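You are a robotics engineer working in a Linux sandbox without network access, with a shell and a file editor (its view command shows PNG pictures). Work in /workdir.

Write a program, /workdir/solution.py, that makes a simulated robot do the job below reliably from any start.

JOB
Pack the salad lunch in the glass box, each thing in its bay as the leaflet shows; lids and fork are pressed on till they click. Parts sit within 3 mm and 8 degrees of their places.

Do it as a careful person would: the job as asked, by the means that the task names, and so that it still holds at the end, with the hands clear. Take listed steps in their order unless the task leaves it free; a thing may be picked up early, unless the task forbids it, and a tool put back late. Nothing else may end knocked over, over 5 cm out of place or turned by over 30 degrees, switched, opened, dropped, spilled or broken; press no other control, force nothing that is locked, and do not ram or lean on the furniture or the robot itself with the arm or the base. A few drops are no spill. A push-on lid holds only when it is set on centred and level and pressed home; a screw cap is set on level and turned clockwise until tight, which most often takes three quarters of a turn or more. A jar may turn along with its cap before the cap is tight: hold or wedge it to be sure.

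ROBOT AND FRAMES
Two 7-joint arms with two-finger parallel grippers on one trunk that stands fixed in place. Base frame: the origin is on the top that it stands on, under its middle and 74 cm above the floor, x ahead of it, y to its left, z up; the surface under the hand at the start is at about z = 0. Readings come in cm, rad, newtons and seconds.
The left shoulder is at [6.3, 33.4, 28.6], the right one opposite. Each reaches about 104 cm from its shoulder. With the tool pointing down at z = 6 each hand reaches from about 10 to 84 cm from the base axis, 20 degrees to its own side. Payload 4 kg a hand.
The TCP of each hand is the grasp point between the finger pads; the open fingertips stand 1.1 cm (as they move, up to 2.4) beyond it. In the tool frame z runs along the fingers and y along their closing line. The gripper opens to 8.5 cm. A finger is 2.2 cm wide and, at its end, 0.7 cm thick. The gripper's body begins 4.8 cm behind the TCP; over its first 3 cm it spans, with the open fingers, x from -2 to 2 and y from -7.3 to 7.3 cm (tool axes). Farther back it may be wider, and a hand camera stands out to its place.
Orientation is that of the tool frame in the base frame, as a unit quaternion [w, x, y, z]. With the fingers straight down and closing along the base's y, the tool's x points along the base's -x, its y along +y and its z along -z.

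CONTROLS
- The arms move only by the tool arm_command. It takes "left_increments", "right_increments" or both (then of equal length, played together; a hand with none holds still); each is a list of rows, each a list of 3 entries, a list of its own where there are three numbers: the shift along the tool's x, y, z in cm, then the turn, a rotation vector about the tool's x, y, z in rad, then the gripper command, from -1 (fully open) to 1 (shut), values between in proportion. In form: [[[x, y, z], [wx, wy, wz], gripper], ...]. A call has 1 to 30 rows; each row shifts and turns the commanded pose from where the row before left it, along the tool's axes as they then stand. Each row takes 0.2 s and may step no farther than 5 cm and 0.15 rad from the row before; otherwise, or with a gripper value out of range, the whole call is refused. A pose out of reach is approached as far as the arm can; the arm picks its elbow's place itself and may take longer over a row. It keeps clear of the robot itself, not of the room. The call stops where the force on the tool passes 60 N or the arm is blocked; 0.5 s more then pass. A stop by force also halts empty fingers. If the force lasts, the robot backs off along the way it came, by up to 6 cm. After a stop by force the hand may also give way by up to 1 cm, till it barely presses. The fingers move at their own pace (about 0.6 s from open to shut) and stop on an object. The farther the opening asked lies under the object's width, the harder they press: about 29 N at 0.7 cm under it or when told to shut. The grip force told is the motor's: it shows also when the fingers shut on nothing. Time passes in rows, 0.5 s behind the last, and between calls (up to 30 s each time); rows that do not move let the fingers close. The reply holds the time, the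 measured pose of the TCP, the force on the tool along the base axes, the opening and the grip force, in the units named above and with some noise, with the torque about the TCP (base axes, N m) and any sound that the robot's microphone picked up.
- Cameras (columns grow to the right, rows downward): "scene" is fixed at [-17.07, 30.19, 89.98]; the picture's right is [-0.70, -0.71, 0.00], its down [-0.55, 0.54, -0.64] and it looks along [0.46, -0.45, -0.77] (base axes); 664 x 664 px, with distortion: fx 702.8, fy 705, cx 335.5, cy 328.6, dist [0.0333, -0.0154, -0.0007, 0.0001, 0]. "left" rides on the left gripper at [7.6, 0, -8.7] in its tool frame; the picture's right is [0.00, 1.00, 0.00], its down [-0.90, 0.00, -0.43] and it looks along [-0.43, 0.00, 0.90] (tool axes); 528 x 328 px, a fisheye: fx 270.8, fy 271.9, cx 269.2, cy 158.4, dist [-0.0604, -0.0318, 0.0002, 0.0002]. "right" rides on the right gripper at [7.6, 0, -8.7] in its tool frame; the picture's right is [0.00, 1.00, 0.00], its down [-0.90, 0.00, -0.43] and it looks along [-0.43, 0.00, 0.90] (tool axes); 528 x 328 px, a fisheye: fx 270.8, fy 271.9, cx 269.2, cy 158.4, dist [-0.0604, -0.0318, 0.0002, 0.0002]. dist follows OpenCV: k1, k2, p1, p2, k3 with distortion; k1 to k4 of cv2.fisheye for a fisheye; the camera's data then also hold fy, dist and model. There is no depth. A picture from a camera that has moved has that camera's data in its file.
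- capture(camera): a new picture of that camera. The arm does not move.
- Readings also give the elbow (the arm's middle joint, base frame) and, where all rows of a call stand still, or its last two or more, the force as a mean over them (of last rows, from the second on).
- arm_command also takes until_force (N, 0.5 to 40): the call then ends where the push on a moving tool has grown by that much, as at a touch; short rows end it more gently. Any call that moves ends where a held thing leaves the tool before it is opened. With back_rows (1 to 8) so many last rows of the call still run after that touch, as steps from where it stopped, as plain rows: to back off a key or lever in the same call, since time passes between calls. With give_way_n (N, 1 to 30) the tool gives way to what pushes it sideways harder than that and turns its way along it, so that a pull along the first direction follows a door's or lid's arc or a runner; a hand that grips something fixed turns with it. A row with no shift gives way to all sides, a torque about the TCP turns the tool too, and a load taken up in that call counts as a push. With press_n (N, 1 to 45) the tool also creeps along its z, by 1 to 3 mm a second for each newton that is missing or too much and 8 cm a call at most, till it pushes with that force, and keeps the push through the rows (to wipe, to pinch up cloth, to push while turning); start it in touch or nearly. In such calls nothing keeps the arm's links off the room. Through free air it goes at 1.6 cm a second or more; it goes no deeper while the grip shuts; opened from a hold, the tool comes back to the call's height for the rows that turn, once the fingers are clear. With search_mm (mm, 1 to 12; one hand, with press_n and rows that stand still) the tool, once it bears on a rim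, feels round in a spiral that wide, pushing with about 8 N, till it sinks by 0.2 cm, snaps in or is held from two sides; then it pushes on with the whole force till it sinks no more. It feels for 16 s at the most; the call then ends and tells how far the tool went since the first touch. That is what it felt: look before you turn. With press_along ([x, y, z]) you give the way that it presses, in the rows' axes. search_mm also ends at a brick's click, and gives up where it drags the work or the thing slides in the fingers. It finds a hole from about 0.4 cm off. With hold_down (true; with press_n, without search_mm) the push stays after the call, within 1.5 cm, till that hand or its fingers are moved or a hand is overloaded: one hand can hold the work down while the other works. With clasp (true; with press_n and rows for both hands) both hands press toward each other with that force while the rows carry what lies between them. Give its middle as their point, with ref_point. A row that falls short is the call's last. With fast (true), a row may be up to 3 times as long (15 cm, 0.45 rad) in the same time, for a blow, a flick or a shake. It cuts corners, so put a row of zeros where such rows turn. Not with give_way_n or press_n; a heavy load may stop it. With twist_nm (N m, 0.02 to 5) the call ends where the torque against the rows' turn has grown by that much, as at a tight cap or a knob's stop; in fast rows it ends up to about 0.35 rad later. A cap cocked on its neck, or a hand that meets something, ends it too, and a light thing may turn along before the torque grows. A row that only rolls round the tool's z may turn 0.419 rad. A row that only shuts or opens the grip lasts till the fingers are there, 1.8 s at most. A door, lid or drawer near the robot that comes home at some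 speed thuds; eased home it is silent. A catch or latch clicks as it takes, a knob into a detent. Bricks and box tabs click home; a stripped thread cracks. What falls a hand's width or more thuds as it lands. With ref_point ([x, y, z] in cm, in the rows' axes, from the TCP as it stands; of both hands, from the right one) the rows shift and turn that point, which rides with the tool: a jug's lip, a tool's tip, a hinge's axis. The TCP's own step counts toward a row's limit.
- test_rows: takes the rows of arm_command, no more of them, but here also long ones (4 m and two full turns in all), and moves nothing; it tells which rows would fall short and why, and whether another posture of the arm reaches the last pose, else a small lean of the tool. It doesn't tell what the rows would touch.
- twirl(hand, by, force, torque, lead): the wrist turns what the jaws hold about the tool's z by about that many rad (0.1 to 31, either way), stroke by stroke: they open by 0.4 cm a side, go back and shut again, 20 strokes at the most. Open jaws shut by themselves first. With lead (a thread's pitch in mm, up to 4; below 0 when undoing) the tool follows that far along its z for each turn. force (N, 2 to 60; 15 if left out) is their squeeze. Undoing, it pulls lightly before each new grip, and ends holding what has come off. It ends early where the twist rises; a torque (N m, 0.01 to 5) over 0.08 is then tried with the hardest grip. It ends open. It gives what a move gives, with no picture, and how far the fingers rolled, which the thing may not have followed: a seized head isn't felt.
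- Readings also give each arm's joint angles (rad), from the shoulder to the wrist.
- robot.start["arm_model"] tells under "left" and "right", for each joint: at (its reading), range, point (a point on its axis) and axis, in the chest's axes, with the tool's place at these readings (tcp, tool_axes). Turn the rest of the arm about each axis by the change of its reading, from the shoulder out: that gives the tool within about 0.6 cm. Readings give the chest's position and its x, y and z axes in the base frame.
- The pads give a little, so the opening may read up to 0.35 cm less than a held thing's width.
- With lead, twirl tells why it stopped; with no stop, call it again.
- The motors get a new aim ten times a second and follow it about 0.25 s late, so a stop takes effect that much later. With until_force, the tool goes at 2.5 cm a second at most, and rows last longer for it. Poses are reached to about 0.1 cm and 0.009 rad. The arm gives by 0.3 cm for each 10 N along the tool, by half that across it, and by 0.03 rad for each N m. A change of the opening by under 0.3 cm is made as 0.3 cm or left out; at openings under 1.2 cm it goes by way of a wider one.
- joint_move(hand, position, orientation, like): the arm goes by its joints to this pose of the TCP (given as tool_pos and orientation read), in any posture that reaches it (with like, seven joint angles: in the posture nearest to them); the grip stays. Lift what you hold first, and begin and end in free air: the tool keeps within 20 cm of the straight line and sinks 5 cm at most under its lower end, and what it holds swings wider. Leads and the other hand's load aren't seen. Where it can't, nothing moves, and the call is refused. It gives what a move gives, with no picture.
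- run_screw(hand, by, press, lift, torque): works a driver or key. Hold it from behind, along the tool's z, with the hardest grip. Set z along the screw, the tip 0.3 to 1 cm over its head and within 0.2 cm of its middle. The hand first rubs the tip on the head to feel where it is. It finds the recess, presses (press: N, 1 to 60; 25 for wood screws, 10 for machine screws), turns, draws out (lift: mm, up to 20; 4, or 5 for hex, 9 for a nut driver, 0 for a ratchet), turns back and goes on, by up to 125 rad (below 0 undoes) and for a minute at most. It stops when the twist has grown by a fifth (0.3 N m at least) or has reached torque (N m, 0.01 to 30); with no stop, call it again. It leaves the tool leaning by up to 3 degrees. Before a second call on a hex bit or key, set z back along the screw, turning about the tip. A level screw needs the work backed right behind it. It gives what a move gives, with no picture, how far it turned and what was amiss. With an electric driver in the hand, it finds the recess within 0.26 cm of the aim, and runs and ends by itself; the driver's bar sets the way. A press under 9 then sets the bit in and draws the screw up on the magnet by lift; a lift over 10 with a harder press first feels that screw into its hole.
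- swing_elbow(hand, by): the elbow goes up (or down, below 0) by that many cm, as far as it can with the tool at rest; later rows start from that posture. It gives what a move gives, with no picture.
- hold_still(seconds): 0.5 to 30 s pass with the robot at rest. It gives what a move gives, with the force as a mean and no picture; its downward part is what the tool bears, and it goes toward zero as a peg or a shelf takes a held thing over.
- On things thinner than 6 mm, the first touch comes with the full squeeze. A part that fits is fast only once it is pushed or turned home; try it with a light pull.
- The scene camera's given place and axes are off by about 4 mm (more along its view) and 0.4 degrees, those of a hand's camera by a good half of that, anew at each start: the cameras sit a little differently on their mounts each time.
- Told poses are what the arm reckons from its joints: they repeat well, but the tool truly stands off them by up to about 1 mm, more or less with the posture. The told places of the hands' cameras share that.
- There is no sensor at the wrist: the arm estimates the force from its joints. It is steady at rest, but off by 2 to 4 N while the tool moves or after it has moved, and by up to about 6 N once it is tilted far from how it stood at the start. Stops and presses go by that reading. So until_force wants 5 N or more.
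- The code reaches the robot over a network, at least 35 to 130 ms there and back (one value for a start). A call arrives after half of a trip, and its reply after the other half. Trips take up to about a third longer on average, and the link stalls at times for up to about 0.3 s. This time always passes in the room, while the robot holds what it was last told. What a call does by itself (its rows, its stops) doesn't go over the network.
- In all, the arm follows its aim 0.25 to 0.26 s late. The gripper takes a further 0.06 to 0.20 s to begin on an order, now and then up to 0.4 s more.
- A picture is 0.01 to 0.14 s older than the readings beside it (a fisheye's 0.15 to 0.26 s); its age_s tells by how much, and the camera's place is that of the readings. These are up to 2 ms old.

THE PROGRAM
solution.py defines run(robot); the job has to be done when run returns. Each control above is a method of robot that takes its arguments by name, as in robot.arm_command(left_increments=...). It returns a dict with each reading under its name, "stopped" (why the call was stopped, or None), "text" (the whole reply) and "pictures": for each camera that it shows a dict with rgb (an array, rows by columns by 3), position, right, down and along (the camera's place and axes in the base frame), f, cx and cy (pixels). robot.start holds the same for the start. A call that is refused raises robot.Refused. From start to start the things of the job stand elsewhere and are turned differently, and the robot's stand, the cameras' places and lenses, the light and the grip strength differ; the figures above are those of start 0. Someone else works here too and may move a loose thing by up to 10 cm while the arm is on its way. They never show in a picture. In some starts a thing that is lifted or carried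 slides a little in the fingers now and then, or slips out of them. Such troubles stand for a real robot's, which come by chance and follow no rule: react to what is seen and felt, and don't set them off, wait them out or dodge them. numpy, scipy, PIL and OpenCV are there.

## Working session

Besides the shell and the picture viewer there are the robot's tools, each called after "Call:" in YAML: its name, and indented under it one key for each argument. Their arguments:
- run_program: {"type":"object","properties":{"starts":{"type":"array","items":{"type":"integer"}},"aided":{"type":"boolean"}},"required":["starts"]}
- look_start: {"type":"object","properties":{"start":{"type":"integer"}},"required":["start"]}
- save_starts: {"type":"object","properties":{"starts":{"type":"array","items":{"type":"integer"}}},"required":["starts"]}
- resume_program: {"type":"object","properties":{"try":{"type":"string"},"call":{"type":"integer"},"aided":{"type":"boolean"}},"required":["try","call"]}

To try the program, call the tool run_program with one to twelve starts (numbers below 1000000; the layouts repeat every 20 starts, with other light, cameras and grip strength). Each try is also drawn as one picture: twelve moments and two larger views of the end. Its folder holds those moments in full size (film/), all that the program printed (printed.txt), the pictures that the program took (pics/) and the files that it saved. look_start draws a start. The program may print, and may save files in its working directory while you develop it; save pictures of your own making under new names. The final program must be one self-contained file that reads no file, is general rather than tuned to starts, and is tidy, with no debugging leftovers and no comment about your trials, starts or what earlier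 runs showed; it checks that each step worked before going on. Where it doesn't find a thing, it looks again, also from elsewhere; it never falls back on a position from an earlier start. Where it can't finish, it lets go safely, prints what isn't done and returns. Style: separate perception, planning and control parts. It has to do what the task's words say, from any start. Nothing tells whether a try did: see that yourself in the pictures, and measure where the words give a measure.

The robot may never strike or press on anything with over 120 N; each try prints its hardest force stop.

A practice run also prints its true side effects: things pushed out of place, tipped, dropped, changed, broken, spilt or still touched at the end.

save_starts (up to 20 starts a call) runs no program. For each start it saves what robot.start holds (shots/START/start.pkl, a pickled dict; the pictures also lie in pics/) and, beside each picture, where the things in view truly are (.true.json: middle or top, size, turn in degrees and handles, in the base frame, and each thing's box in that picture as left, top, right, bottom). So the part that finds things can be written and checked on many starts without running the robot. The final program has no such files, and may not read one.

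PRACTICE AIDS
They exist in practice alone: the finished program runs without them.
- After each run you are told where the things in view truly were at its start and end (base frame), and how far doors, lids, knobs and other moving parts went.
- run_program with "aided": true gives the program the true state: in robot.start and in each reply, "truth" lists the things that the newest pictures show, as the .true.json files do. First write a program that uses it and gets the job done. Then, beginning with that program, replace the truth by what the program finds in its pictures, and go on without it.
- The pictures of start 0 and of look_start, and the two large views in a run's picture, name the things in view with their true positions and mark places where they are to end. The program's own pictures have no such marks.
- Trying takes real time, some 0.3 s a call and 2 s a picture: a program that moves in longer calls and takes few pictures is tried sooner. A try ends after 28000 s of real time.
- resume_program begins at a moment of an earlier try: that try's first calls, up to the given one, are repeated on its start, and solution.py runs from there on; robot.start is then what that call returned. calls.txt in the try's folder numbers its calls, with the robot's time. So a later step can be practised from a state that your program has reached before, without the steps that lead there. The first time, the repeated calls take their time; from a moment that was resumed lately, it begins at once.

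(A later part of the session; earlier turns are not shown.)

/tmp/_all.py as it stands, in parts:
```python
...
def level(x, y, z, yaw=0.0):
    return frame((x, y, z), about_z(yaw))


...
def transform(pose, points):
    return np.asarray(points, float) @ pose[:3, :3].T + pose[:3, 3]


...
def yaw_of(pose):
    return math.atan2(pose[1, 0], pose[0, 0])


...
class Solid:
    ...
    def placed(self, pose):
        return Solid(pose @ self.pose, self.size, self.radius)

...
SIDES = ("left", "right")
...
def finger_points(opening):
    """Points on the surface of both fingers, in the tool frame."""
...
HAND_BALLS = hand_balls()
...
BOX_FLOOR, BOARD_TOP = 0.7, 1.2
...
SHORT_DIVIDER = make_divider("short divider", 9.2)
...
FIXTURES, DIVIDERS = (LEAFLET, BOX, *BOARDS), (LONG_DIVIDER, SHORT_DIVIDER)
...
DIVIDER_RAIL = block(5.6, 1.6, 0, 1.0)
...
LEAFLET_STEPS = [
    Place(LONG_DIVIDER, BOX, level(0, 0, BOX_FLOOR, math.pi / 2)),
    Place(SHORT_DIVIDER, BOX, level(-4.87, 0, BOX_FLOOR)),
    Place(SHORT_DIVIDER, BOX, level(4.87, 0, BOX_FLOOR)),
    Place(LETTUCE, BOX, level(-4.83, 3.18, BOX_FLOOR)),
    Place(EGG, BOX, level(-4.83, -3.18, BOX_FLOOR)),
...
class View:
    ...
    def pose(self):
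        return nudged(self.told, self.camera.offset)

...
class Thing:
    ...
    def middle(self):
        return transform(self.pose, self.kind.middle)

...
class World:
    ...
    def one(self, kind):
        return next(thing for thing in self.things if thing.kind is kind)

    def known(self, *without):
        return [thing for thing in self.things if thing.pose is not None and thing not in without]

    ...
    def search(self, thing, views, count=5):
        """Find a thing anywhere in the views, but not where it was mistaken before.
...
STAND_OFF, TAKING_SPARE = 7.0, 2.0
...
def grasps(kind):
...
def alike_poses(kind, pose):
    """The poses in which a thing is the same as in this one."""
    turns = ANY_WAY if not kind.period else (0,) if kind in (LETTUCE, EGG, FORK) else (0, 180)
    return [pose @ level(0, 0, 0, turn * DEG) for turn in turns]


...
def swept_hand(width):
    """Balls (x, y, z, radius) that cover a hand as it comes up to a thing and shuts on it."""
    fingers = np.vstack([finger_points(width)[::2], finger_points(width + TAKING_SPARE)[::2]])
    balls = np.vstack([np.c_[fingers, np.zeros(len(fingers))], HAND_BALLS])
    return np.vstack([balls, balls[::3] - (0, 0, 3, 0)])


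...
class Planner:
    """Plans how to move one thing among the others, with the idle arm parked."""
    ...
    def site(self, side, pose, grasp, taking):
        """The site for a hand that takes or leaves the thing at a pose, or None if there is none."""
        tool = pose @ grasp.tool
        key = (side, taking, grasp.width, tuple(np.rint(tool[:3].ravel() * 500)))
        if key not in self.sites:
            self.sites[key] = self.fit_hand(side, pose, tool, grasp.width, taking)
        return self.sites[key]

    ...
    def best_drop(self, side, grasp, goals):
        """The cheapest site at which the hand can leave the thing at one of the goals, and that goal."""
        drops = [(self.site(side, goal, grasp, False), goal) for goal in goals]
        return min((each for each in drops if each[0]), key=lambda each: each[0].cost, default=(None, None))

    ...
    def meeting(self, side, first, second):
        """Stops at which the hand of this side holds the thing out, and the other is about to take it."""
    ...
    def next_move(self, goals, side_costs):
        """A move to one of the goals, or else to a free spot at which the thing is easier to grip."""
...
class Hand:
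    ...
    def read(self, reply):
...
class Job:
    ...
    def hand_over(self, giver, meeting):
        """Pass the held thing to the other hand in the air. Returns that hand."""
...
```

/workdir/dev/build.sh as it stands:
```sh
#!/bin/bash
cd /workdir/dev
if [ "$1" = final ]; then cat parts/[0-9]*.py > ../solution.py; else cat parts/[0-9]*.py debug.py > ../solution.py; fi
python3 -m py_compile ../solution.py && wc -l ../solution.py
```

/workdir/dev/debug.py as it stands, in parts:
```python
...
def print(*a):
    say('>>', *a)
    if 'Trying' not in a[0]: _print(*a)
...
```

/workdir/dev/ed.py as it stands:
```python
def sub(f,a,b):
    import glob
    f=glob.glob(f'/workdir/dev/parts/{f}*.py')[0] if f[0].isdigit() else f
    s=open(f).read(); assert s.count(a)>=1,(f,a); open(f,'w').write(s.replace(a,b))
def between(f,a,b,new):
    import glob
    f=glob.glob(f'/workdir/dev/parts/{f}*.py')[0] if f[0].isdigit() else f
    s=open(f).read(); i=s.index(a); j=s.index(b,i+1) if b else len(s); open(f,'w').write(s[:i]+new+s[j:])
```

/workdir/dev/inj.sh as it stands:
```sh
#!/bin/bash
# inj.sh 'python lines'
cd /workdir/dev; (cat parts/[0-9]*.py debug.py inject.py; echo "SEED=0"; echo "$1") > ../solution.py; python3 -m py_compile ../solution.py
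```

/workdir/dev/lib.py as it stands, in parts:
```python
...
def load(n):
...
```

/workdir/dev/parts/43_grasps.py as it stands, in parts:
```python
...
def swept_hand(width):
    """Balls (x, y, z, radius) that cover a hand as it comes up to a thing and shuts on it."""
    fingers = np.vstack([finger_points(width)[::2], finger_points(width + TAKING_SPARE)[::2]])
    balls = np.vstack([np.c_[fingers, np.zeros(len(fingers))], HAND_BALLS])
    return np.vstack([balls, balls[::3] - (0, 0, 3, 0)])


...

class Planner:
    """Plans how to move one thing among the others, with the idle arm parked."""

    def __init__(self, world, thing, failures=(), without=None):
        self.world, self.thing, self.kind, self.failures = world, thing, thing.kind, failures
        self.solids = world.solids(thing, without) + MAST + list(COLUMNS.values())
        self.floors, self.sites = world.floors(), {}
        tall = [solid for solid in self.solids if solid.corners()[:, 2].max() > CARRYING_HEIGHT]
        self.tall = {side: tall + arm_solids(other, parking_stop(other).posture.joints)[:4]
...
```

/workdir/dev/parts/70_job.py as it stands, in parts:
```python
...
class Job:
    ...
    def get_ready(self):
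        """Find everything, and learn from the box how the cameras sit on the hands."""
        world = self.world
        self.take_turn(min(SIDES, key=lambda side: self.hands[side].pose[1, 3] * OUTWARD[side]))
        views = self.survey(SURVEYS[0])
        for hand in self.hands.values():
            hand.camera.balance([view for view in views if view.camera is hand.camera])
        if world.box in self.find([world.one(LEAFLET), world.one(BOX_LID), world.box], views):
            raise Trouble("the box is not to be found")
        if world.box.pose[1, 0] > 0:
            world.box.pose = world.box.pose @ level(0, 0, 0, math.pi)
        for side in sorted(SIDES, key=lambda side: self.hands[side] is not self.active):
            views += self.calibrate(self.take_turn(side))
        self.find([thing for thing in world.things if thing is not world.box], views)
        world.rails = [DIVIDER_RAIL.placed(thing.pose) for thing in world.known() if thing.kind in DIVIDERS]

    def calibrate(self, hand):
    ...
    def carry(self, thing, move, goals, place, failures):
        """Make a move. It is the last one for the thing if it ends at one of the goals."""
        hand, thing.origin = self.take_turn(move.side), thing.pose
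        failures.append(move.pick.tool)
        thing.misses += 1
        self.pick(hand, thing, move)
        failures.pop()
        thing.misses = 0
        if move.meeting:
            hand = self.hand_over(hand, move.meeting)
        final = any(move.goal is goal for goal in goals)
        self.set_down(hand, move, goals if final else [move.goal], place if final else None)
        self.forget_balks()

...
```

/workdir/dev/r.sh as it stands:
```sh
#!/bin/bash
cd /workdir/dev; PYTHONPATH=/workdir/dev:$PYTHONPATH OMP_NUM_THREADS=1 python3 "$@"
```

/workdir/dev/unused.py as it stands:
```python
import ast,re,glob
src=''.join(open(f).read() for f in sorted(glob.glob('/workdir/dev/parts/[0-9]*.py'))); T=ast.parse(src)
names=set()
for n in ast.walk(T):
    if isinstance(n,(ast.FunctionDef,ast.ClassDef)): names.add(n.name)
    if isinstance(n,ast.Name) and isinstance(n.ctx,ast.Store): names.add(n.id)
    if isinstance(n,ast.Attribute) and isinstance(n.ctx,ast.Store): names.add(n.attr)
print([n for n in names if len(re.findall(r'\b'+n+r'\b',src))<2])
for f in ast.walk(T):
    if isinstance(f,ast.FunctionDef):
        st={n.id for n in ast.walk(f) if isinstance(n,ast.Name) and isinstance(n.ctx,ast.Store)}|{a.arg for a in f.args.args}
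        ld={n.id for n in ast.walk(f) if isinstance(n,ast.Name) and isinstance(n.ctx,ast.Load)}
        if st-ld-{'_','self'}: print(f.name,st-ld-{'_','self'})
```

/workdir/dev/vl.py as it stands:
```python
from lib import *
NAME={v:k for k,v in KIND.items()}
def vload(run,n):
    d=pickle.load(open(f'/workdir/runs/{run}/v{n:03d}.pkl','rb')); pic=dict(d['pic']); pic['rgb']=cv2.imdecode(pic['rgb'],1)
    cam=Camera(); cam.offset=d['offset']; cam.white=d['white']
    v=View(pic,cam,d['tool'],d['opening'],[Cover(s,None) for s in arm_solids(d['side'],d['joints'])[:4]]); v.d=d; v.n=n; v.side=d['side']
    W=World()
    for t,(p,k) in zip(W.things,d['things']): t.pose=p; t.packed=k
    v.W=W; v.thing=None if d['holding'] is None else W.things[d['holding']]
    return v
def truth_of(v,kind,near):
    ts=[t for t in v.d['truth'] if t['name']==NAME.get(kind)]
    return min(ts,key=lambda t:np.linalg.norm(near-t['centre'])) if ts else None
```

```bash
cd /workdir/dev; cat > t37.py <<'E'
from vl import *
v=vload('042_start97',31); W=v.W
t=[t for t in W.things if t.kind is SHORT_DIVIDER and not t.packed][0]
v17=vload('042_start97',17)
W.rails=[DIVIDER_RAIL.placed(x.pose) for x in v17.W.known() if x.kind in DIVIDERS]
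print([r.pose[:3,3] for r in W.rails], t.pose)
goals=alike_poses(t.kind,W.box.pose@LEAFLET_STEPS[2].pose); P=Planner(W,t)
for side in SIDES:
    np_=[g for g in grasps(t.kind) if P.site(side,t.pose,g,True)]; nd=[g for g in grasps(t.kind) if P.best_drop(side,g,goals)[0]]
    f=lambda g:(round(g.tool[0,3],1),round(g.tool[2,3],1),round(math.degrees(math.atan2(g.tool[0,2],-g.tool[2,2]))),int(g.tool[1,1]))
    print(side,'picks',len(np_),[f(g) for g in np_][:40]); print(side,'drops',len(nd),[f(g) for g in nd][:40])
m=P.next_move(goals,dict(left=0,right=.7)); print(m.grasp.tool, m.meeting.grasp.tool, m.meeting.giver.tool, m.meeting.taker.tool, m.meeting.giver.posture, m.meeting.taker.posture,sep='\n')
a,b=swept_hand(m.grasp.width),swept_hand(m.meeting.grasp.width)
d=cdist(transform(m.grasp.tool,a[:,:3]),transform(m.meeting.grasp.tool,b[:,:3]))-a[:,3:]*1.2-b[:,3]*1.2; i,j=np.unravel_index(d.argmin(),d.shape); print(d.min(),a[i],b[j])
E
./r.sh t37.py; grep -E "^ *(14[5-9]|15[0-4])" ../runs/042_start97/calls.txt | cut -c1-220; grep -c HANDOVER ../runs/04[12]_*/log.txt ../runs/036*/log.txt | grep -v ":0"
```

```text
[array([36.493, 49.227,  1.601]), array([34.777, 38.934,  1.747]), array([35.469, 43.871,  5.516])] [[-0.984 -0.177 -0.    35.744]
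 [ 0.177 -0.984 -0.    43.905]
 [-0.    -0.     1.     1.2  ]
 [ 0.     0.     0.     1.   ]]
left picks 22 [(np.float64(-4.2), np.float64(4.7), 0, 1), (np.float64(-4.2), np.float64(4.7), 0, -1), (np.float64(-4.1), np.float64(4.7), -10, 1), (np.float64(4.3), np.float64(4.7), -10, 1), (np.float64(-4.3), np.float64(4.7), 10, 1), (np.float64(-4.3), np.float64(4.7), 10, -1), (np.float64(-4.1), np.float64(4.7), -10, -1), (np.float64(4.3), np.float64(4.7), -10, -1), (np.float64(-3.9), np.float64(4.7), -20, 1), (np.float64(-4.5), np.float64(4.7), 20, 1), (np.float64(-4.5), np.float64(4.7), 20, -1), (np.float64(-3.9), np.float64(4.7), -20, -1), (np.float64(-4.2), np.float64(5.4), 0, 1), (np.float64(-4.2), np.float64(5.4), 0, -1), (np.float64(-4.0), np.float64(5.4), -10, 1), (np.float64(-4.4), np.float64(5.4), 10, 1), (np.float64(-4.4), np.float64(5.4), 10, -1), (np.float64(-4.0), np.float64(5.4), -10, -1), (np.float64(-3.7), np.float64(5.3), -20, 1), (np.float64(-4.7), np.float64(5.3), 20, 1), (np.float64(-4.7), np.float64(5.3), 20, -1), (np.float64(-3.7), np.float64(5.3), -20, -1)]
left drops 100 [(np.float64(-0.0), np.float64(4.7), 0, 1), (np.float64(0.0), np.float64(4.7), 0, -1), (np.float64(0.1), np.float64(4.7), -10, 1), (np.float64(-0.1), np.float64(4.7), 10, 1), (np.float64(-0.1), np.float64(4.7), 10, -1), (np.float64(0.1), np.float64(4.7), -10, -1), (np.float64(-1.4), np.float64(4.7), 0, 1), (np.float64(1.4), np.float64(4.7), 0, 1), (np.float64(-1.4), np.float64(4.7), 0, -1), (np.float64(1.4), np.float64(4.7), 0, -1), (np.float64(0.3), np.float64(4.7), -20, 1), (np.float64(-0.3), np.float64(4.7), 20, 1), (np.float64(-0.3), np.float64(4.7), 20, -1), (np.float64(0.3), np.float64(4.7), -20, -1), (np.float64(-0.0), np.float64(5.4), 0, 1), (np.float64(0.0), np.float64(5.4), 0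, -1), (np.float64(-1.3), np.float64(4.7), -10, 1), (np.float64(1.5), np.float64(4.7), -10, 1), (np.float64(-1.5), np.float64(4.7), 10, 1), (np.float64(1.3), np.float64(4.7), 10, 1), (np.float64(-1.5), np.float64(4.7), 10, -1), (np.float64(1.3), np.float64(4.7), 10, -1), (np.float64(-1.3), np.float64(4.7), -10, -1), (np.float64(1.5), np.float64(4.7), -10, -1), (np.float64(0.2), np.float64(5.4), -10, 1), (np.float64(-0.2), np.float64(5.4), 10, 1), (np.float64(-0.2), np.float64(5.4), 10, -1), (np.float64(0.2), np.float64(5.4), -10, -1), (np.float64(-2.8), np.float64(4.7), 0, 1), (np.float64(2.8), np.float64(4.7), 0, 1), (np.float64(-2.8), np.float64(4.7), 0, -1), (np.float64(2.8), np.float64(4.7), 0, -1), (np.float64(-1.1), np.float64(4.7), -20, 1), (np.float64(1.7), np.float64(4.7), -20, 1), (np.float64(-1.7), np.float64(4.7), 20, 1), (np.float64(1.1), np.float64(4.7), 20, 1), (np.float64(-1.7), np.float64(4.7), 20, -1), (np.float64(1.1), np.float64(4.7), 20, -1), (np.float64(-1.1), np.float64(4.7), -20, -1), (np.float64(1.7), np.float64(4.7), -20, -1)]
right picks 0 []
right drops 100 [(np.float64(-0.0), np.float64(4.7), 0, 1), (np.float64(0.0), np.float64(4.7), 0, -1), (np.float64(0.1), np.float64(4.7), -10, 1), (np.float64(-0.1), np.float64(4.7), 10, 1), (np.float64(-0.1), np.float64(4.7), 10, -1), (np.float64(0.1), np.float64(4.7), -10, -1), (np.float64(-1.4), np.float64(4.7), 0, 1), (np.float64(1.4), np.float64(4.7), 0, 1), (np.float64(-1.4), np.float64(4.7), 0, -1), (np.float64(1.4), np.float64(4.7), 0, -1), (np.float64(0.3), np.float64(4.7), -20, 1), (np.float64(-0.3), np.float64(4.7), 20, 1), (np.float64(-0.3), np.float64(4.7), 20, -1), (np.float64(0.3), np.float64(4.7), -20, -1), (np.float64(-0.0), np.float64(5.4), 0, 1), (np.float64(0.0), np.float64(5.4), 0, -1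), (np.float64(-1.3), np.float64(4.7), -10, 1), (np.float64(1.5), np.float64(4.7), -10, 1), (np.float64(-1.5), np.float64(4.7), 10, 1), (np.float64(1.3), np.float64(4.7), 10, 1), (np.float64(-1.5), np.float64(4.7), 10, -1), (np.float64(1.3), np.float64(4.7), 10, -1), (np.float64(-1.3), np.float64(4.7), -10, -1), (np.float64(1.5), np.float64(4.7), -10, -1), (np.float64(0.2), np.float64(5.4), -10, 1), (np.float64(-0.2), np.float64(5.4), 10, 1), (np.float64(-0.2), np.float64(5.4), 10, -1), (np.float64(0.2), np.float64(5.4), -10, -1), (np.float64(-2.8), np.float64(4.7), 0, 1), (np.float64(2.8), np.float64(4.7), 0, 1), (np.float64(-2.8), np.float64(4.7), 0, -1), (np.float64(2.8), np.float64(4.7), 0, -1), (np.float64(-1.1), np.float64(4.7), -20, 1), (np.float64(1.7), np.float64(4.7), -20, 1), (np.float64(-1.7), np.float64(4.7), 20, 1), (np.float64(1.1), np.float64(4.7), 20, 1), (np.float64(-1.7), np.float64(4.7), 20, -1), (np.float64(1.1), np.float64(4.7), 20, -1), (np.float64(-1.1), np.float64(4.7), -20, -1), (np.float64(1.7), np.float64(4.7), -20, -1)]
[[-0.985  0.     0.174 -4.449]
 [ 0.     1.     0.     0.   ]
 [-0.174  0.    -0.985  5.413]
 [ 0.     0.     0.     1.   ]]
[[ 0.94  -0.    -0.342  0.251]
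 [-0.    -1.     0.    -0.   ]
 [-0.342  0.    -0.94   4.69 ]
 [ 0.     0.     0.     1.   ]]
[[-0.     1.     0.    30.   ]
 [ 0.966  0.    -0.259  4.695]
 [-0.259 -0.    -0.966 21.614]
 [ 0.     0.     0.     1.   ]]
[[-0.    -1.    -0.    30.   ]
 [-0.966  0.     0.259 -1.862]
 [-0.259  0.    -0.966 28.065]
 [ 0.     0.     0.     1.   ]]
Posture(joints=array([ 0.702,  0.148,  0.   ,  2.061, -0.285,  0.781, -2.085]), elbow=array([10.755, 28.979, 70.237]), wrist=array([30.   , 12.705, 51.509]), strain=0.0)
Posture(joints=array([ 0.767,  0.108,  0.   ,  1.872, -0.225,  0.989, -2.23 ]), elbow=array([  9.257, -29.861,  70.456]), wrist=array([30.   , -9.873, 57.96 ]), strain=0.0)
0.5666943962121778 [  0.    0.  -10.    3.9] [  0.    0.  -10.    3.9]
145 294.1 s arm_command
146 295.8 s arm_command
147 303.6 s joint_move
148 305.2 s arm_command
149 309.3 s joint_move
150 313.3 s joint_move
151 316.2 s arm_command
152 317.5 s arm_command
153 318.5 s arm_command
154 320.5 s arm_command
../runs/041_start82/log.txt:1
../runs/042_start93/log.txt:4
../runs/042_start97/log.txt:20
```

```bash
cd /workdir; cat > solution.py <<'E'
import cv2
def run(robot):
    print(robot.start["text"][:1500])
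    ims = [robot.capture(camera=c)["pictures"][c]["rgb"] for c in ("scene", "left", "right")]
    for c, im in zip(("scene", "left", "right"), ims): cv2.imwrite(f"own_{c}.png", im[..., ::-1])
E
```

```text
(no output)
```

Call:
resume_program:
  try: "042_start97"
  call: 152
  aided: true

```text
start 97: the program ran to its end; ended at 318 s after 3 calls; force stops 0; side effects: lunch short1 is still touched; picture: runs/043_start97/film.png
truly, at the start (base frame, cm): glass lunch box middle [27.7, 9.9, 3.2], turned -86.0 degrees; long divider middle [36.7, 49.2, 3.6], turned -10.0 degrees; short divider middle [35.7, 44.0, 3.6], turned -10.0 degrees; short divider middle [34.8, 38.8, 3.6], turned -10.0 degrees; lettuce chunk middle [44.9, 34.6, 2.8], turned -1.0 degrees; boiled egg half middle [31.3, 27.3, 2.3], turned 38.0 degrees; dressing pot middle [22.6, -5.0, 2.9], turned 115.0 degrees; bacon pot middle [43.2, -8.6, 2.9], turned 131.0 degrees; pot lid middle [19.6, -17.1, 1.8], turned -50.0 degrees; pot lid middle [23.1, -29.6, 1.8], turned -90.0 degrees; lunch box lid middle [40.4, -24.9, 2.5], turned 100.0 degrees; travel fork middle [25.4, 45.4, 1.7], turned -98.0 degrees; lunch leaflet middle [58.9, 9.7, 13.3], turned -92.0 degrees; prep board middle [31.9, -18.0, 0.6], turned -90.0 degrees; prep board middle [32.8, 39.2, 1.1], turned -100.0 degrees
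truly, at the end (base frame, cm): glass lunch box middle [27.7, 9.9, 3.2], turned -86.0 degrees; long divider middle [27.7, 9.9, 3.1], turned 4.0 degrees; short divider middle [29.9, 0.3, 18.7], turned 90.0 degrees; short divider middle [27.3, 14.8, 3.1], turned -86.0 degrees; lettuce chunk middle [44.9, 34.6, 2.8], turned -1.0 degrees; boiled egg half middle [31.3, 27.3, 2.3], turned 38.0 degrees; dressing pot middle [22.6, -5.0, 2.9], turned 115.0 degrees; bacon pot middle [43.2, -8.6, 2.9], turned 131.0 degrees; pot lid middle [19.6, -17.1, 1.8], turned -50.0 degrees; pot lid middle [23.1, -29.6, 1.8], turned -90.0 degrees; lunch box lid middle [40.4, -24.9, 2.5], turned 100.0 degrees; travel fork middle [25.4, 45.4, 1.7], turned -98.0 degrees; prep board middle [31.9, -18.0, 0.6], turned -90.0 degrees; lunch leaflet middle [58.9, 9.7, 13.3], turned -92.0 degrees; prep board middle [32.8, 39.2, 1.1], turned -100.0 degrees
time: 317.5
left_tool_pos: [29.95, 4.93, 21.26]
left_orientation: [0.093, 0.702, 0.699, -0.097]
left_force: [0.9, 0.8, -0.9]
left_ft_torque: [-0.25, 0.35, 0.06]
left_opening: 0.32
left_gripper_force: 21.5
left_joint angles: [0.667, 0.15, -0.019, 2.075, -0.302, 0.771, -2.049]
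left_elbow: [11.2, 29.59, 70.2]
right_tool_pos: [30.03, -0.36, 22.87]
right_orientation: [0.094, -0.7, 0.702, 0.095]
right_force: [0.0, 1.8, 0.8]
right_ft_torque: [-0.48, -0.07, 0.13]
right_opening: 2.28
right_gripper_force: 0.1
right_joint angles: [0.737, 0.192, -0.063, 1.957, -0.241, 0.813, -2.222]
right_elbow: [12.29, -27.99, 69.91]
right joints allow a turn about the tool's z of: [0.873, -6.283]
chest position: [-0.01, -0.01, 28.57]
chest axes: [[1.0, 0.0, 0.0], [0.0, 1.0, 0.0], [0.0, 0.0, 1.0]]
stopped in row 3 (right hand): the force on the tool changed by as much as was asked; the commanded pose now lies on the row's line, as far along as the tool got
```

```bash
cd /workdir/dev; ./build.sh; cd ../runs/043_start97; python3 -c "
import cv2,numpy as np
s=cv2.imread('own_scene.png'); l=cv2.imread('own_left.png'); r=cv2.imread('own_right.png')
s=cv2.resize(s[0:400,100:500],(656,656),interpolation=cv2.INTER_CUBIC); s=np.clip(255*(s/255.)**.55,0,255).astype(np.uint8)
cv2.imwrite('/tmp/o.png',np.hstack([s,np.vstack([l,r])]))"
```

```text
2379 ../solution.py
```

View /tmp/o.png

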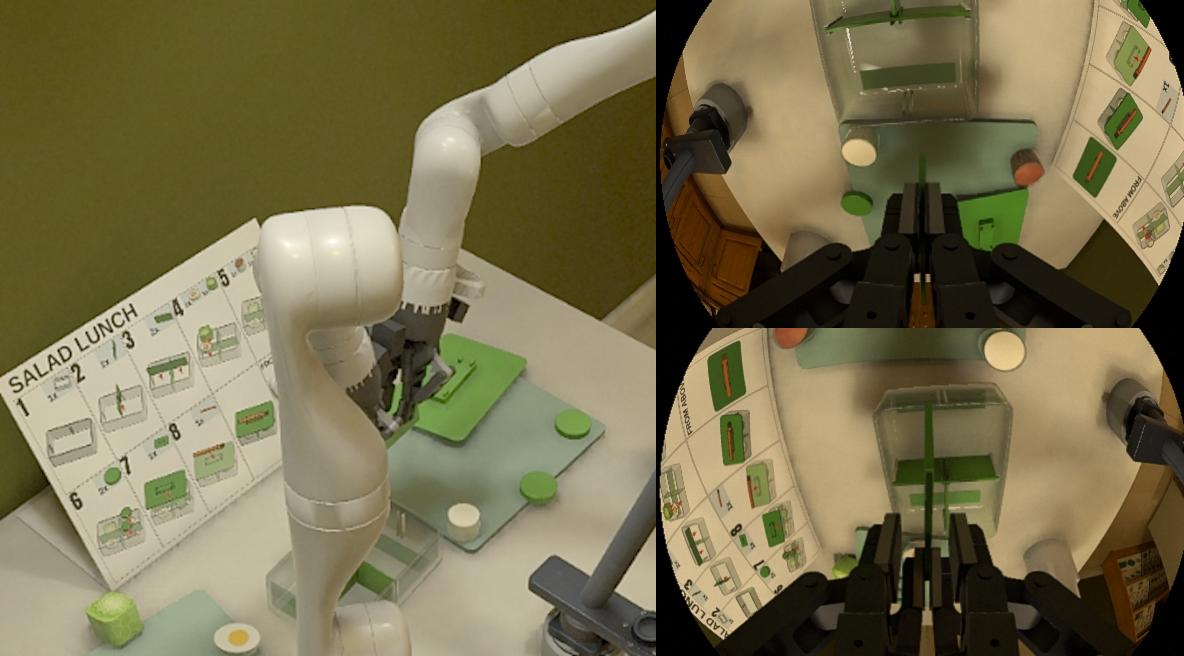

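```bash
cd /workdir/runs; grep -E "HANDOVER|Trying|thud|plan .* stage|PUSH" 042_start93/log.txt 041_start82/log.txt | cut -c1-190; echo; for f in $(grep -l HANDOVER */log.txt); do echo $f $(grep -c HANDOVER $f) $(grep -c "did not pass" $f); done | awk '{a+=$2; b+=$3; if($3>0)print} END{print a,b}'
```

```text
042_start93/log.txt:#108   ! joint_move heard: thud
042_start93/log.txt:#108 >> Trying again, since the arm stopped: stopped (left hand): the held thing left the tool; the commanded pose is now the measured one.
042_start93/log.txt:#132 PUSH ('left', array([-11.41,   1.4 ,   0.  ]), array([36.34,  5.32,  2.52]), array([-0., -0., -1.])) 4.1s
042_start93/log.txt:#155 plan short divider right HANDOVER w4.8 final cost 2.8+0.9+0.0 lean 15/0 open 6.8/1.5 6.5s
042_start93/log.txt:#170 >> Trying again, since the arm stopped: stopped in row 3 (right hand): the held thing left the tool; the commanded pose is now the measured one.
042_start93/log.txt:#195 plan short divider right HANDOVER w4.8 final cost 2.2+2.1+0.0 lean 0/0 open 5.4/1.5 7.0s
042_start93/log.txt:#207 >> Trying again, since the fingers missed the short divider.
042_start93/log.txt:#221 plan short divider right HANDOVER w4.8 final cost 2.2+0.8+0.0 lean 0/0 open 5.4/1.5 6.6s
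042_start93/log.txt:#221 PUSH ('right', array([-1.48,  0.23,  0.  ]), array([25.84,  7.27,  2.52]), array([-0., -0., -1.])) 1.8s
042_start93/log.txt:#244 plan short divider right HANDOVER w4.8 final cost 2.2+0.8+0.0 lean 0/0 open 5.7/1.5 7.3s
041_start82/log.txt:#76   ! arm_command heard: thud
041_start82/log.txt:#77 >> Trying again, since the arm stopped: stopped (left hand): the held thing left the tool; the commanded pose is now the measured one.
041_start82/log.txt:#106   ! joint_move heard: thud
041_start82/log.txt:#106 >> Trying again, since the arm stopped: stopped (left hand): the held thing left the tool; the commanded pose is now the measured one.
041_start82/log.txt:#130 PUSH ('left', array([11.2,  2.6,  0. ]), array([26.2 , 45.5 ,  3.94]), array([ 0.12, -0.52, -0.85])) 27.0s
041_start82/log.txt:#153 plan long divider left HANDOVER w4.8 final cost 2.4+0.0+0.0 lean 9/0 open 6.8/1.8 5.5s
041_start82/log.txt:#425 >> Trying again, since the arm stopped: stopped in row 1 (right hand): the held thing left the tool; the commanded pose is now the measured one.

024_start15/log.txt 7 1
037_start15/log.txt 3 1
042_start97/log.txt 20 21
127 23
```

```bash
cd /workdir/dev; cat > /tmp/e.py <<'E'
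from ed import *
sub('70','''        world.rails = [DIVIDER_RAIL.placed(thing.pose) for thing in world.known() if thing.kind in DIVIDERS]
''','''        world.rails = [DIVIDER_RAIL.placed(level(*thing.middle[:2], BOARD_TOP, yaw_of(thing.pose)))
                       for thing in world.known() if thing.kind in DIVIDERS]
''')
sub('70','''        if move.meeting:
            hand = self.hand_over(hand, move.meeting)
''','''        if move.meeting:
            failures.append(move.drop.tool)
            hand = self.hand_over(hand, move.meeting)
            failures.pop()
''')
between('43','''    """Balls (x, y, z, radius) that cover a hand as it comes up''','''class Planner''','''    """Balls (x, y, z, radius) that amply cover a hand as it comes up to a thing and shuts on it."""
    fingers = np.vstack([finger_points(width)[::2], finger_points(width + TAKING_SPARE)[::2]])
    middles, radii = HAND_BALLS[:, :3], HAND_BALLS[:, 3] * np.where(HAND_BALLS[:, 3] > 3.5, 1.45, 1.2)
    balls = np.vstack([np.c_[fingers, np.zeros(len(fingers))], np.c_[middles, radii]])
    return np.vstack([balls, balls[::3] - (0, 0, 3, 0)])


def hands_apart(first, second):
    """Whether two hands can hold a thing at the same time."""
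    a, b = swept_hand(first.width), swept_hand(second.width)
    distances = cdist(transform(first.tool, a[:, :3]), transform(second.tool, b[:, :3]))
    return (distances - a[:, 3:] - b[:, 3]).min() > 0.5


''')
E
python3 - < /tmp/e.py; awk 'length>120' parts/*.py; python3 unused.py; ./build.sh
cat > t38.py <<'E'
from vl import *
import re
# replay every logged hand-over plan with the present planner
n=0
for f in sorted(glob.glob('/workdir/runs/0[34]*/log.txt')):
    run=f.split('/')[-2]; last=None; k=0
    if not os.path.exists(f'/workdir/runs/{run}/v017.pkl'): continue
    L=open(f).read().split('\n')
    for i,l in enumerate(L):
        m=re.match(r'#\d+ plan (\w+ \w+|lettuce|egg|fork) (left|right) HANDOVER',l)
        if not m or k>=1: continue
        g=[re.search(r'last look (\d+)',x) for x in L[i+1:i+4]]; g=[x for x in g if x]
        if not g: continue
        v=vload(run,int(g[0][1])); W=v.W; k+=1
        ts=[t for t in W.things if t.kind.name==m[1] and not t.packed and t.pose is not None]
        t=min(ts,key=lambda t:math.dist(t.middle,v.tool[:3,3]))
        W.rails=[DIVIDER_RAIL.placed(level(*x.middle[:2],BOARD_TOP,yaw_of(x.pose))) for x in vload(run,17).W.known() if x.kind in DIVIDERS]
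        done=sum(x.packed for x in W.things); place=[p for p in LEAFLET_STEPS[done:]+LEAFLET_STEPS if p.kind is t.kind][0]
        goals=alike_poses(t.kind,W.one(place.holder).pose@place.pose)
        mv=Planner(W,t).next_move(goals,dict(left=0,right=0))
        print(run,m[1],None if mv is None else ('HANDOVER' if mv.meeting else 'direct' if any(mv.goal is g for g in goals) else 'stage'),flush=True)
E
timeout 560 ./r.sh t38.py | awk '{print $2,$3,$NF}' | sort | uniq -c
```

```text
[]
2383 ../solution.py
      2 lettuce HANDOVER HANDOVER
      1 long divider HANDOVER
     11 pot lid HANDOVER
      1 short divider HANDOVER
      1 short divider direct
```

```bash
cd /workdir/dev; ./inj.sh 'DROP=lambda k: k in DIVIDERS; del LEAFLET_STEPS[3:]; SEED=7'
```

```text
(no output)
```

Call:
run_program:
  starts: [1,4,7,12,15,17]
  aided: true

```text
start 1: the program ran to its end; ended at 1807 s after 592 calls; force stops 0; side effects: none; picture: runs/044_start1/film.png
truly, at the start (base frame, cm): glass lunch box middle [28.2, -1.8, 3.2], turned -170.0 degrees; long divider middle [37.0, 38.9, 3.6], turned -8.0 degrees; short divider middle [36.2, 33.7, 3.6], turned -8.0 degrees; short divider middle [35.5, 28.4, 3.6], turned -8.0 degrees; lettuce chunk middle [44.8, 16.7, 2.8], turned -15.0 degrees; boiled egg half middle [23.1, 18.2, 2.3], turned -51.0 degrees; dressing pot middle [23.1, -16.0, 2.9], turned -90.0 degrees; bacon pot middle [23.1, -23.5, 2.9], turned -90.0 degrees; pot lid middle [13.6, -25.0, 0.6], turned 154.0 degrees; pot lid middle [24.2, -31.2, 1.8], turned 83.0 degrees; lunch box lid middle [40.8, -33.8, 2.6], turned 27.0 degrees; travel fork middle [25.9, 34.7, 1.7], turned -96.0 degrees; lunch leaflet middle [60.5, 2.5, 13.3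], turned -89.0 degrees; prep board middle [31.9, -28.0, 0.6], turned -90.0 degrees; prep board middle [33.5, 28.8, 1.1], turned -98.0 degrees
truly, at the end (base frame, cm): glass lunch box middle [28.2, -1.8, 3.2], turned -170.0 degrees; long divider middle [28.2, -1.8, 3.1], turned 100.0 degrees; short divider middle [23.7, -3.6, 0.9], turned -43.0 degrees; short divider middle [33.0, -0.9, 3.1], turned 10.0 degrees; lettuce chunk middle [44.9, 16.7, 2.7], turned -15.0 degrees; boiled egg half middle [23.1, 18.2, 2.3], turned -51.0 degrees; dressing pot middle [23.1, -16.0, 2.9], turned -90.0 degrees; bacon pot middle [23.1, -23.5, 2.9], turned -90.0 degrees; pot lid middle [13.6, -25.0, 0.6], turned 154.0 degrees; pot lid middle [24.2, -31.2, 1.8], turned 83.0 degrees; lunch box lid middle [40.8, -33.8, 2.6], turned 27.0 degrees; travel fork middle [25.9, 34.8, 1.7], turned -96.0 degrees
Giving up, since the short divider cannot be gripped where it is. Not packed: short divider.

start 4: the program ran to its end; ended at 1968 s after 608 calls; force stops 0; side effects: none; picture: runs/044_start4/film.png
truly, at the start (base frame, cm): glass lunch box middle [23.2, 6.8, 3.2], turned -166.0 degrees; long divider middle [33.5, 44.1, 3.6], turned 9.0 degrees; short divider middle [34.3, 38.9, 3.6], turned 9.0 degrees; short divider middle [35.2, 33.7, 3.6], turned 9.0 degrees; lettuce chunk middle [43.7, 19.0, 2.6], turned -140.0 degrees; boiled egg half middle [38.8, 27.4, 2.3], turned 24.0 degrees; dressing pot middle [37.8, -4.0, 2.1], turned 25.0 degrees; bacon pot middle [25.2, -6.0, 2.3], turned -163.0 degrees; pot lid middle [8.6, -21.4, 0.6], turned -29.0 degrees; pot lid middle [23.1, -34.6, 1.8], turned -90.0 degrees; lunch box lid middle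 [38.7, -29.6, 2.6], turned 77.0 degrees; travel fork middle [24.1, 36.8, 1.7], turned -78.0 degrees; prep board middle [31.9, -23.0, 0.6], turned -90.0 degrees; lunch leaflet middle [59.6, 7.0, 13.3], turned -87.0 degrees; prep board middle [33.2, 33.5, 1.1], turned -81.0 degrees
truly, at the end (base frame, cm): glass lunch box middle [23.2, 6.8, 3.2], turned -166.0 degrees; long divider middle [23.2, 6.8, 3.1], turned -76.0 degrees; short divider middle [18.2, 6.6, 0.9], turned 74.0 degrees; short divider middle [27.9, 8.0, 3.1], turned -166.0 degrees; lettuce chunk middle [43.7, 19.0, 2.6], turned -140.0 degrees; boiled egg half middle [38.5, 27.7, 2.3], turned 23.0 degrees; dressing pot middle [37.8, -4.0, 2.1], turned 25.0 degrees; bacon pot middle [25.2, -6.0, 2.3], turned -163.0 degrees; pot lid middle [8.6, -21.4, 0.6], turned -29.0 degrees; pot lid middle [23.1, -34.6, 1.8], turned -90.0 degrees; lunch box lid middle [38.7, -29.6, 2.6], turned 77.0 degrees; travel fork middle [23.9, 37.3, 1.7], turned -79.0 degrees; prep board middle [33.0, 33.9, 1.1], turned -81.0 degrees
Giving up, since the short divider cannot be gripped where it is. Not packed: short divider.

start 7: the program ran to its end; ended at 796 s after 327 calls; force stops 0; side effects: none; picture: runs/044_start7/film.png
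truly, at the start (base frame, cm): glass lunch box middle [29.1, -9.4, 3.2], turned 9.0 degrees; long divider middle [33.9, 28.5, 3.6], turned 0.0 degrees; short divider middle [33.9, 23.2, 3.6], turned 0.0 degrees; short divider middle [33.9, 17.9, 3.6], turned 0.0 degrees; lettuce chunk middle [37.5, 6.2, 3.1], turned -108.0 degrees; boiled egg half middle [26.0, 2.7, 1.8], turned 125.0 degrees; dressing pot middle [41.8, -26.3, 2.9], turned -178.0 degrees; bacon pot middle [25.8, -32.8, 2.9], turned 69.0 degrees; pot lid middle [16.6, -40.1, 0.6], turned -47.0 degrees; pot lid middle [23.1, -49.6, 1.8], turned -90.0 degrees; lunch box lid middle [39.2, -48.1, 2.6], turned 151.0 degrees; travel fork middle [23.1, 32.6, 1.7], turned 74.0 degrees; lunch leaflet middle [58.5, -5.4, 13.3], turned -86.0 degrees; prep board middle [31.9, -38.0, 0.6], turned -90.0 degrees
truly, at the end (base frame, cm): glass lunch box middle [29.1, -9.4, 3.2], turned 9.0 degrees; long divider middle [29.1, -9.4, 3.1], turned -81.0 degrees; short divider middle [24.3, -10.1, 3.1], turned -170.0 degrees; short divider middle [33.9, -8.6, 3.1], turned 9.0 degrees; lettuce chunk middle [36.1, 6.1, 3.1], turned -108.0 degrees; boiled egg half middle [25.4, 2.8, 1.7], turned 139.0 degrees; dressing pot middle [41.8, -26.3, 2.9], turned -178.0 degrees; bacon pot middle [25.8, -32.8, 2.9], turned 69.0 degrees; pot lid middle [16.6, -40.1, 0.6], turned -47.0 degrees; pot lid middle [23.1, -49.6, 1.8], turned -90.0 degrees; lunch box lid middle [39.2, -48.1, 2.6], turned 151.0 degrees; travel fork middle [22.2, 32.6, 1.7], turned 72.0 degrees; prep board middle [31.9, -38.0, 0.6], turned -90.0 degrees
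The lunch is packed.

start 12: the program ran to its end; ended at 816 s after 344 calls; force stops 0; side effects: none; picture: runs/044_start12/film.png
truly, at the start (base frame, cm): glass lunch box middle [22.8, 12.9, 3.2], turned -178.0 degrees; long divider middle [34.8, 47.7, 3.6], turned -2.0 degrees; short divider middle [34.6, 42.4, 3.6], turned -2.0 degrees; short divider middle [34.4, 37.1, 3.6], turned -2.0 degrees; lettuce chunk middle [43.0, 25.7, 3.1], turned 42.0 degrees; boiled egg half middle [24.8, 27.1, 2.3], turned -99.0 degrees; dressing pot middle [40.8, -1.3, 2.3], turned -20.0 degrees; bacon pot middle [22.7, -13.6, 2.9], turned -90.0 degrees; pot lid middle [7.6, -21.6, 0.6], turned 157.0 degrees; pot lid middle [22.7, -29.7, 1.8], turned -90.0 degrees; lunch box lid middle [38.1, -19.3, 2.6], turned 88.0 degrees; travel fork middle [24.2, 42.4, 1.7], turned -90.0 degrees; lunch leaflet middle [60.0, 12.7, 13.3], turned -90.0 degrees; prep board middle [32.4, 37.3, 1.1], turned -92.0 degrees; prep board middle [31.5, -18.1, 0.6], turned -90.0 degrees
truly, at the end (base frame, cm): glass lunch box middle [22.8, 12.9, 3.2], turned -178.0 degrees; long divider middle [22.8, 12.9, 3.1], turned -88.0 degrees; short divider middle [17.9, 12.7, 3.1], turned -178.0 degrees; short divider middle [27.7, 13.0, 3.1], turned -178.0 degrees; lettuce chunk middle [43.0, 25.7, 3.1], turned 42.0 degrees; boiled egg half middle [24.0, 27.0, 2.3], turned -100.0 degrees; dressing pot middle [40.8, -1.3, 2.3], turned -20.0 degrees; bacon pot middle [22.7, -13.6, 2.9], turned -90.0 degrees; pot lid middle [7.6, -21.6, 0.6], turned 157.0 degrees; pot lid middle [22.7, -29.7, 1.8], turned -90.0 degrees; lunch box lid middle [38.1, -19.3, 2.6], turned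 88.0 degrees; travel fork middle [24.2, 42.4, 1.7], turned -90.0 degrees; prep board middle [32.4, 37.3, 1.1], turned -92.0 degrees
The lunch is packed.

start 15: the program ran to its end; ended at 805 s after 352 calls; force stops 0; side effects: none; picture: runs/044_start15/film.png
truly, at the start (base frame, cm): glass lunch box middle [29.0, 11.1, 3.2], turned -98.0 degrees; long divider middle [34.4, 49.4, 3.6], turned -3.0 degrees; short divider middle [34.1, 44.1, 3.6], turned -3.0 degrees; short divider middle [33.8, 38.8, 3.6], turned -3.0 degrees; lettuce chunk middle [30.3, 28.6, 3.1], turned -114.0 degrees; boiled egg half middle [22.8, 31.7, 2.3], turned -105.0 degrees; dressing pot middle [23.1, -6.0, 2.9], turned -90.0 degrees; bacon pot middle [23.1, -13.5, 2.9], turned -90.0 degrees; pot lid middle [15.3, -21.8, 0.6], turned -124.0 degrees; pot lid middle [25.0, -29.7, 1.8], turned -135.0 degrees; lunch box lid middle [36.7, -18.0, 2.6], turned -90.0 degrees; travel fork middle [23.7, 44.3, 1.7], turned -91.0 degrees; prep board middle [31.9, -18.0, 0.6], turned -90.0 degrees; lunch leaflet middle [57.7, 17.6, 13.3], turned -85.0 degrees; prep board middle [31.8, 39.0, 1.1], turned -93.0 degrees
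truly, at the end (base frame, cm): glass lunch box middle [29.0, 11.1, 3.2], turned -98.0 degrees; long divider middle [29.0, 11.1, 3.1], turned -8.0 degrees; short divider middle [28.3, 6.4, 3.1], turned 82.0 degrees; short divider middle [29.6, 15.9, 3.1], turned 82.0 degrees; lettuce chunk middle [30.3, 28.5, 3.1], turned -114.0 degrees; boiled egg half middle [22.8, 31.7, 2.3], turned -105.0 degrees; dressing pot middle [23.1, -6.0, 2.9], turned -90.0 degrees; bacon pot middle [23.1, -13.5, 2.9], turned -90.0 degrees; pot lid middle [15.3, -21.8, 0.6], turned -124.0 degrees; pot lid middle [25.0, -29.7, 1.8], turned -135.0 degrees; lunch box lid middle [36.7, -18.0, 2.6], turned -90.0 degrees; travel fork middle [23.7, 44.3, 1.7], turned -91.0 degrees; prep board middle [31.8, 39.0, 1.1], turned -93.0 degrees
The lunch is packed.

start 17: the program ran to its end; ended at 1217 s after 566 calls; force stops 0; side effects: none; picture: runs/044_start17/film.png
truly, at the start (base frame, cm): glass lunch box middle [27.7, 9.9, 3.2], turned -86.0 degrees; long divider middle [36.7, 49.2, 3.6], turned -10.0 degrees; short divider middle [35.7, 44.0, 3.6], turned -10.0 degrees; short divider middle [34.8, 38.8, 3.6], turned -10.0 degrees; lettuce chunk middle [44.9, 34.6, 2.8], turned -1.0 degrees; boiled egg half middle [31.3, 27.3, 2.3], turned 38.0 degrees; dressing pot middle [22.6, -5.0, 2.9], turned 115.0 degrees; bacon pot middle [43.2, -8.6, 2.9], turned 131.0 degrees; pot lid middle [19.6, -17.1, 1.8], turned -50.0 degrees; pot lid middle [23.1, -29.6, 1.8], turned -90.0 degrees; lunch box lid middle [40.4, -24.9, 2.5], turned 100.0 degrees; travel fork middle [25.4, 45.4, 1.7], turned -98.0 degrees; lunch leaflet middle [58.9, 9.7, 13.3], turned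 -92.0 degrees; prep board middle [31.9, -18.0, 0.6], turned -90.0 degrees; prep board middle [32.8, 39.2, 1.1], turned -100.0 degrees
truly, at the end (base frame, cm): 
The lunch is packed.
```

```bash
cd /workdir/runs; grep -c "did not pass" 044_*/log.txt; for s in 1 4; do echo == $s; tac 044_start$s/log.txt | sed '/INJECTED/q' | tac | cut -c1-170 | head -14; done; python3 - <<'E'
import cv2,glob,pickle,numpy as np
ims=[]
for s in (1,4):
    for f in sorted(glob.glob(f'/workdir/runs/044_start{s}/v*.pkl'))[-2:]:
        ims.append(cv2.imdecode(pickle.load(open(f,'rb'))['pic']['rgb'],1)[...,::-1])
cv2.imwrite('/tmp/o.png',np.vstack([np.hstack(ims[:2]),np.hstack(ims[2:])]))
E
```

```text
044_start1/log.txt:0
044_start12/log.txt:0
044_start15/log.txt:0
044_start17/log.txt:0
044_start4/log.txt:0
044_start7/log.txt:0
== 1
#332 INJECTED drop of short divider [22.53 -4.99 15.74]
#332 >> Trying again, since it slipped out.
#343 search short divider True [66, 67, 68] [23.72 -3.66  0.99] err [ 0.02 -0.06  0.09] y-0 t90/90
#343 plan short divider None 7.7s
#350 measure short divider True [69, 70] (0.82, 125) [23.74 -3.64  0.94] err [ 0.04 -0.04  0.04] y-0 t90/90
#356 measure short divider True [69, 70, 71, 72] (0.79, 214) [23.72 -3.65  1.01] err [ 0.02 -0.05  0.11] y0 t90/90
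#356 plan short divider None 8.0s
#356 plan short divider None 7.8s
#356 PUSH None 4.7s
#356 DRAG short divider False
#356 >> Trying again, since the short divider cannot be gripped where it is.
#356 plan short divider None 8.0s
#363 measure short divider True [73, 74] (0.86, 126) [23.74 -3.66  0.98] err [ 0.04 -0.06  0.08] y-0 t90/90
#369 measure short divider True [73, 74, 75, 76] (0.82, 207) [23.73 -3.66  0.98] err [ 0.03 -0.06  0.08] y-0 t90/90
== 4
#348 INJECTED drop of short divider [19.05  6.84 15.77]
#348 >> Trying again, since it slipped out.
#359 search short divider True [66, 67, 68] [18.22  6.53  1.01] err [ 0.02 -0.07  0.11] y-1 t90/90
#359 plan short divider None 8.3s
#366 measure short divider True [69, 70] (0.84, 127) [18.21  6.56  0.95] err [ 0.01 -0.04  0.05] y-0 t90/90
#372 measure short divider True [69, 70, 71, 72] (0.77, 210) [18.2   6.55  0.96] err [ 0.   -0.05  0.06] y-0 t90/90
#372 plan short divider None 8.2s
#372 plan short divider None 7.6s
#372 PUSH None 6.5s
#372 DRAG short divider False
#372 >> Trying again, since the short divider cannot be gripped where it is.
#372 plan short divider None 7.1s
#379 measure short divider True [73, 74] (0.83, 128) [18.18  6.52  0.94] err [-0.02 -0.08  0.04] y-1 t90/90
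#385 measure short divider True [73, 74, 75, 76] (0.83, 243) [18.19  6.52  0.98] err [-0.01 -0.08  0.08] y-0 t90/90
```

View /tmp/o.png

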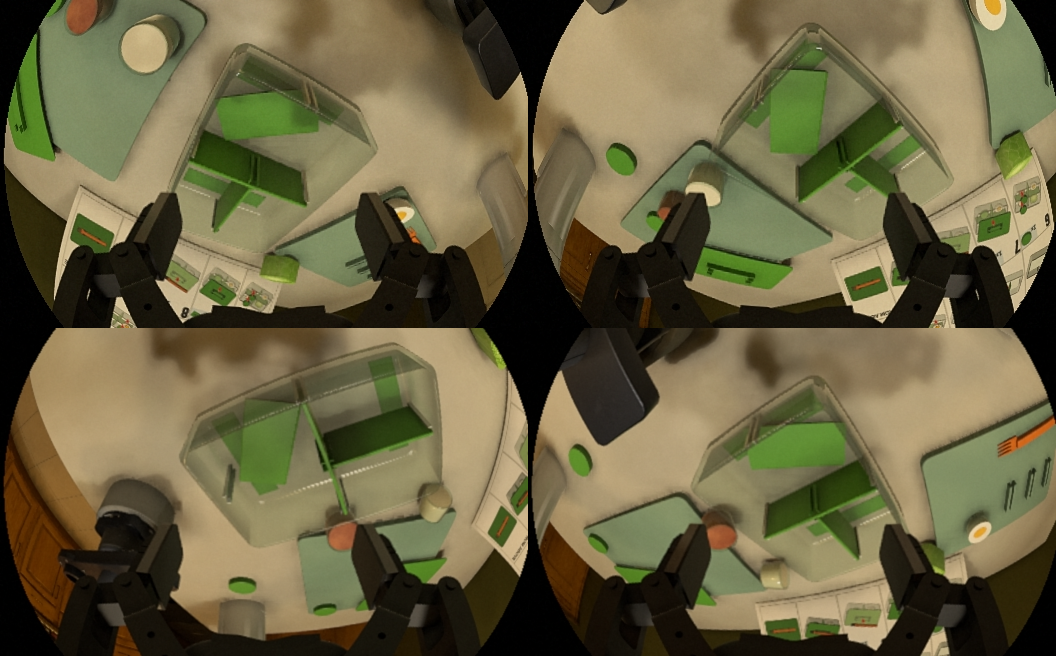

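```bash
cd /workdir/dev; ./build.sh; rm -rf /tmp/parts_2100; cp -r parts /tmp/parts_2100; du -sh ../runs; df -h /workdir | tail -1
```

```text
2383 ../solution.py
11G	../runs
/dev/vda        252G   13G   69G  16% /
```

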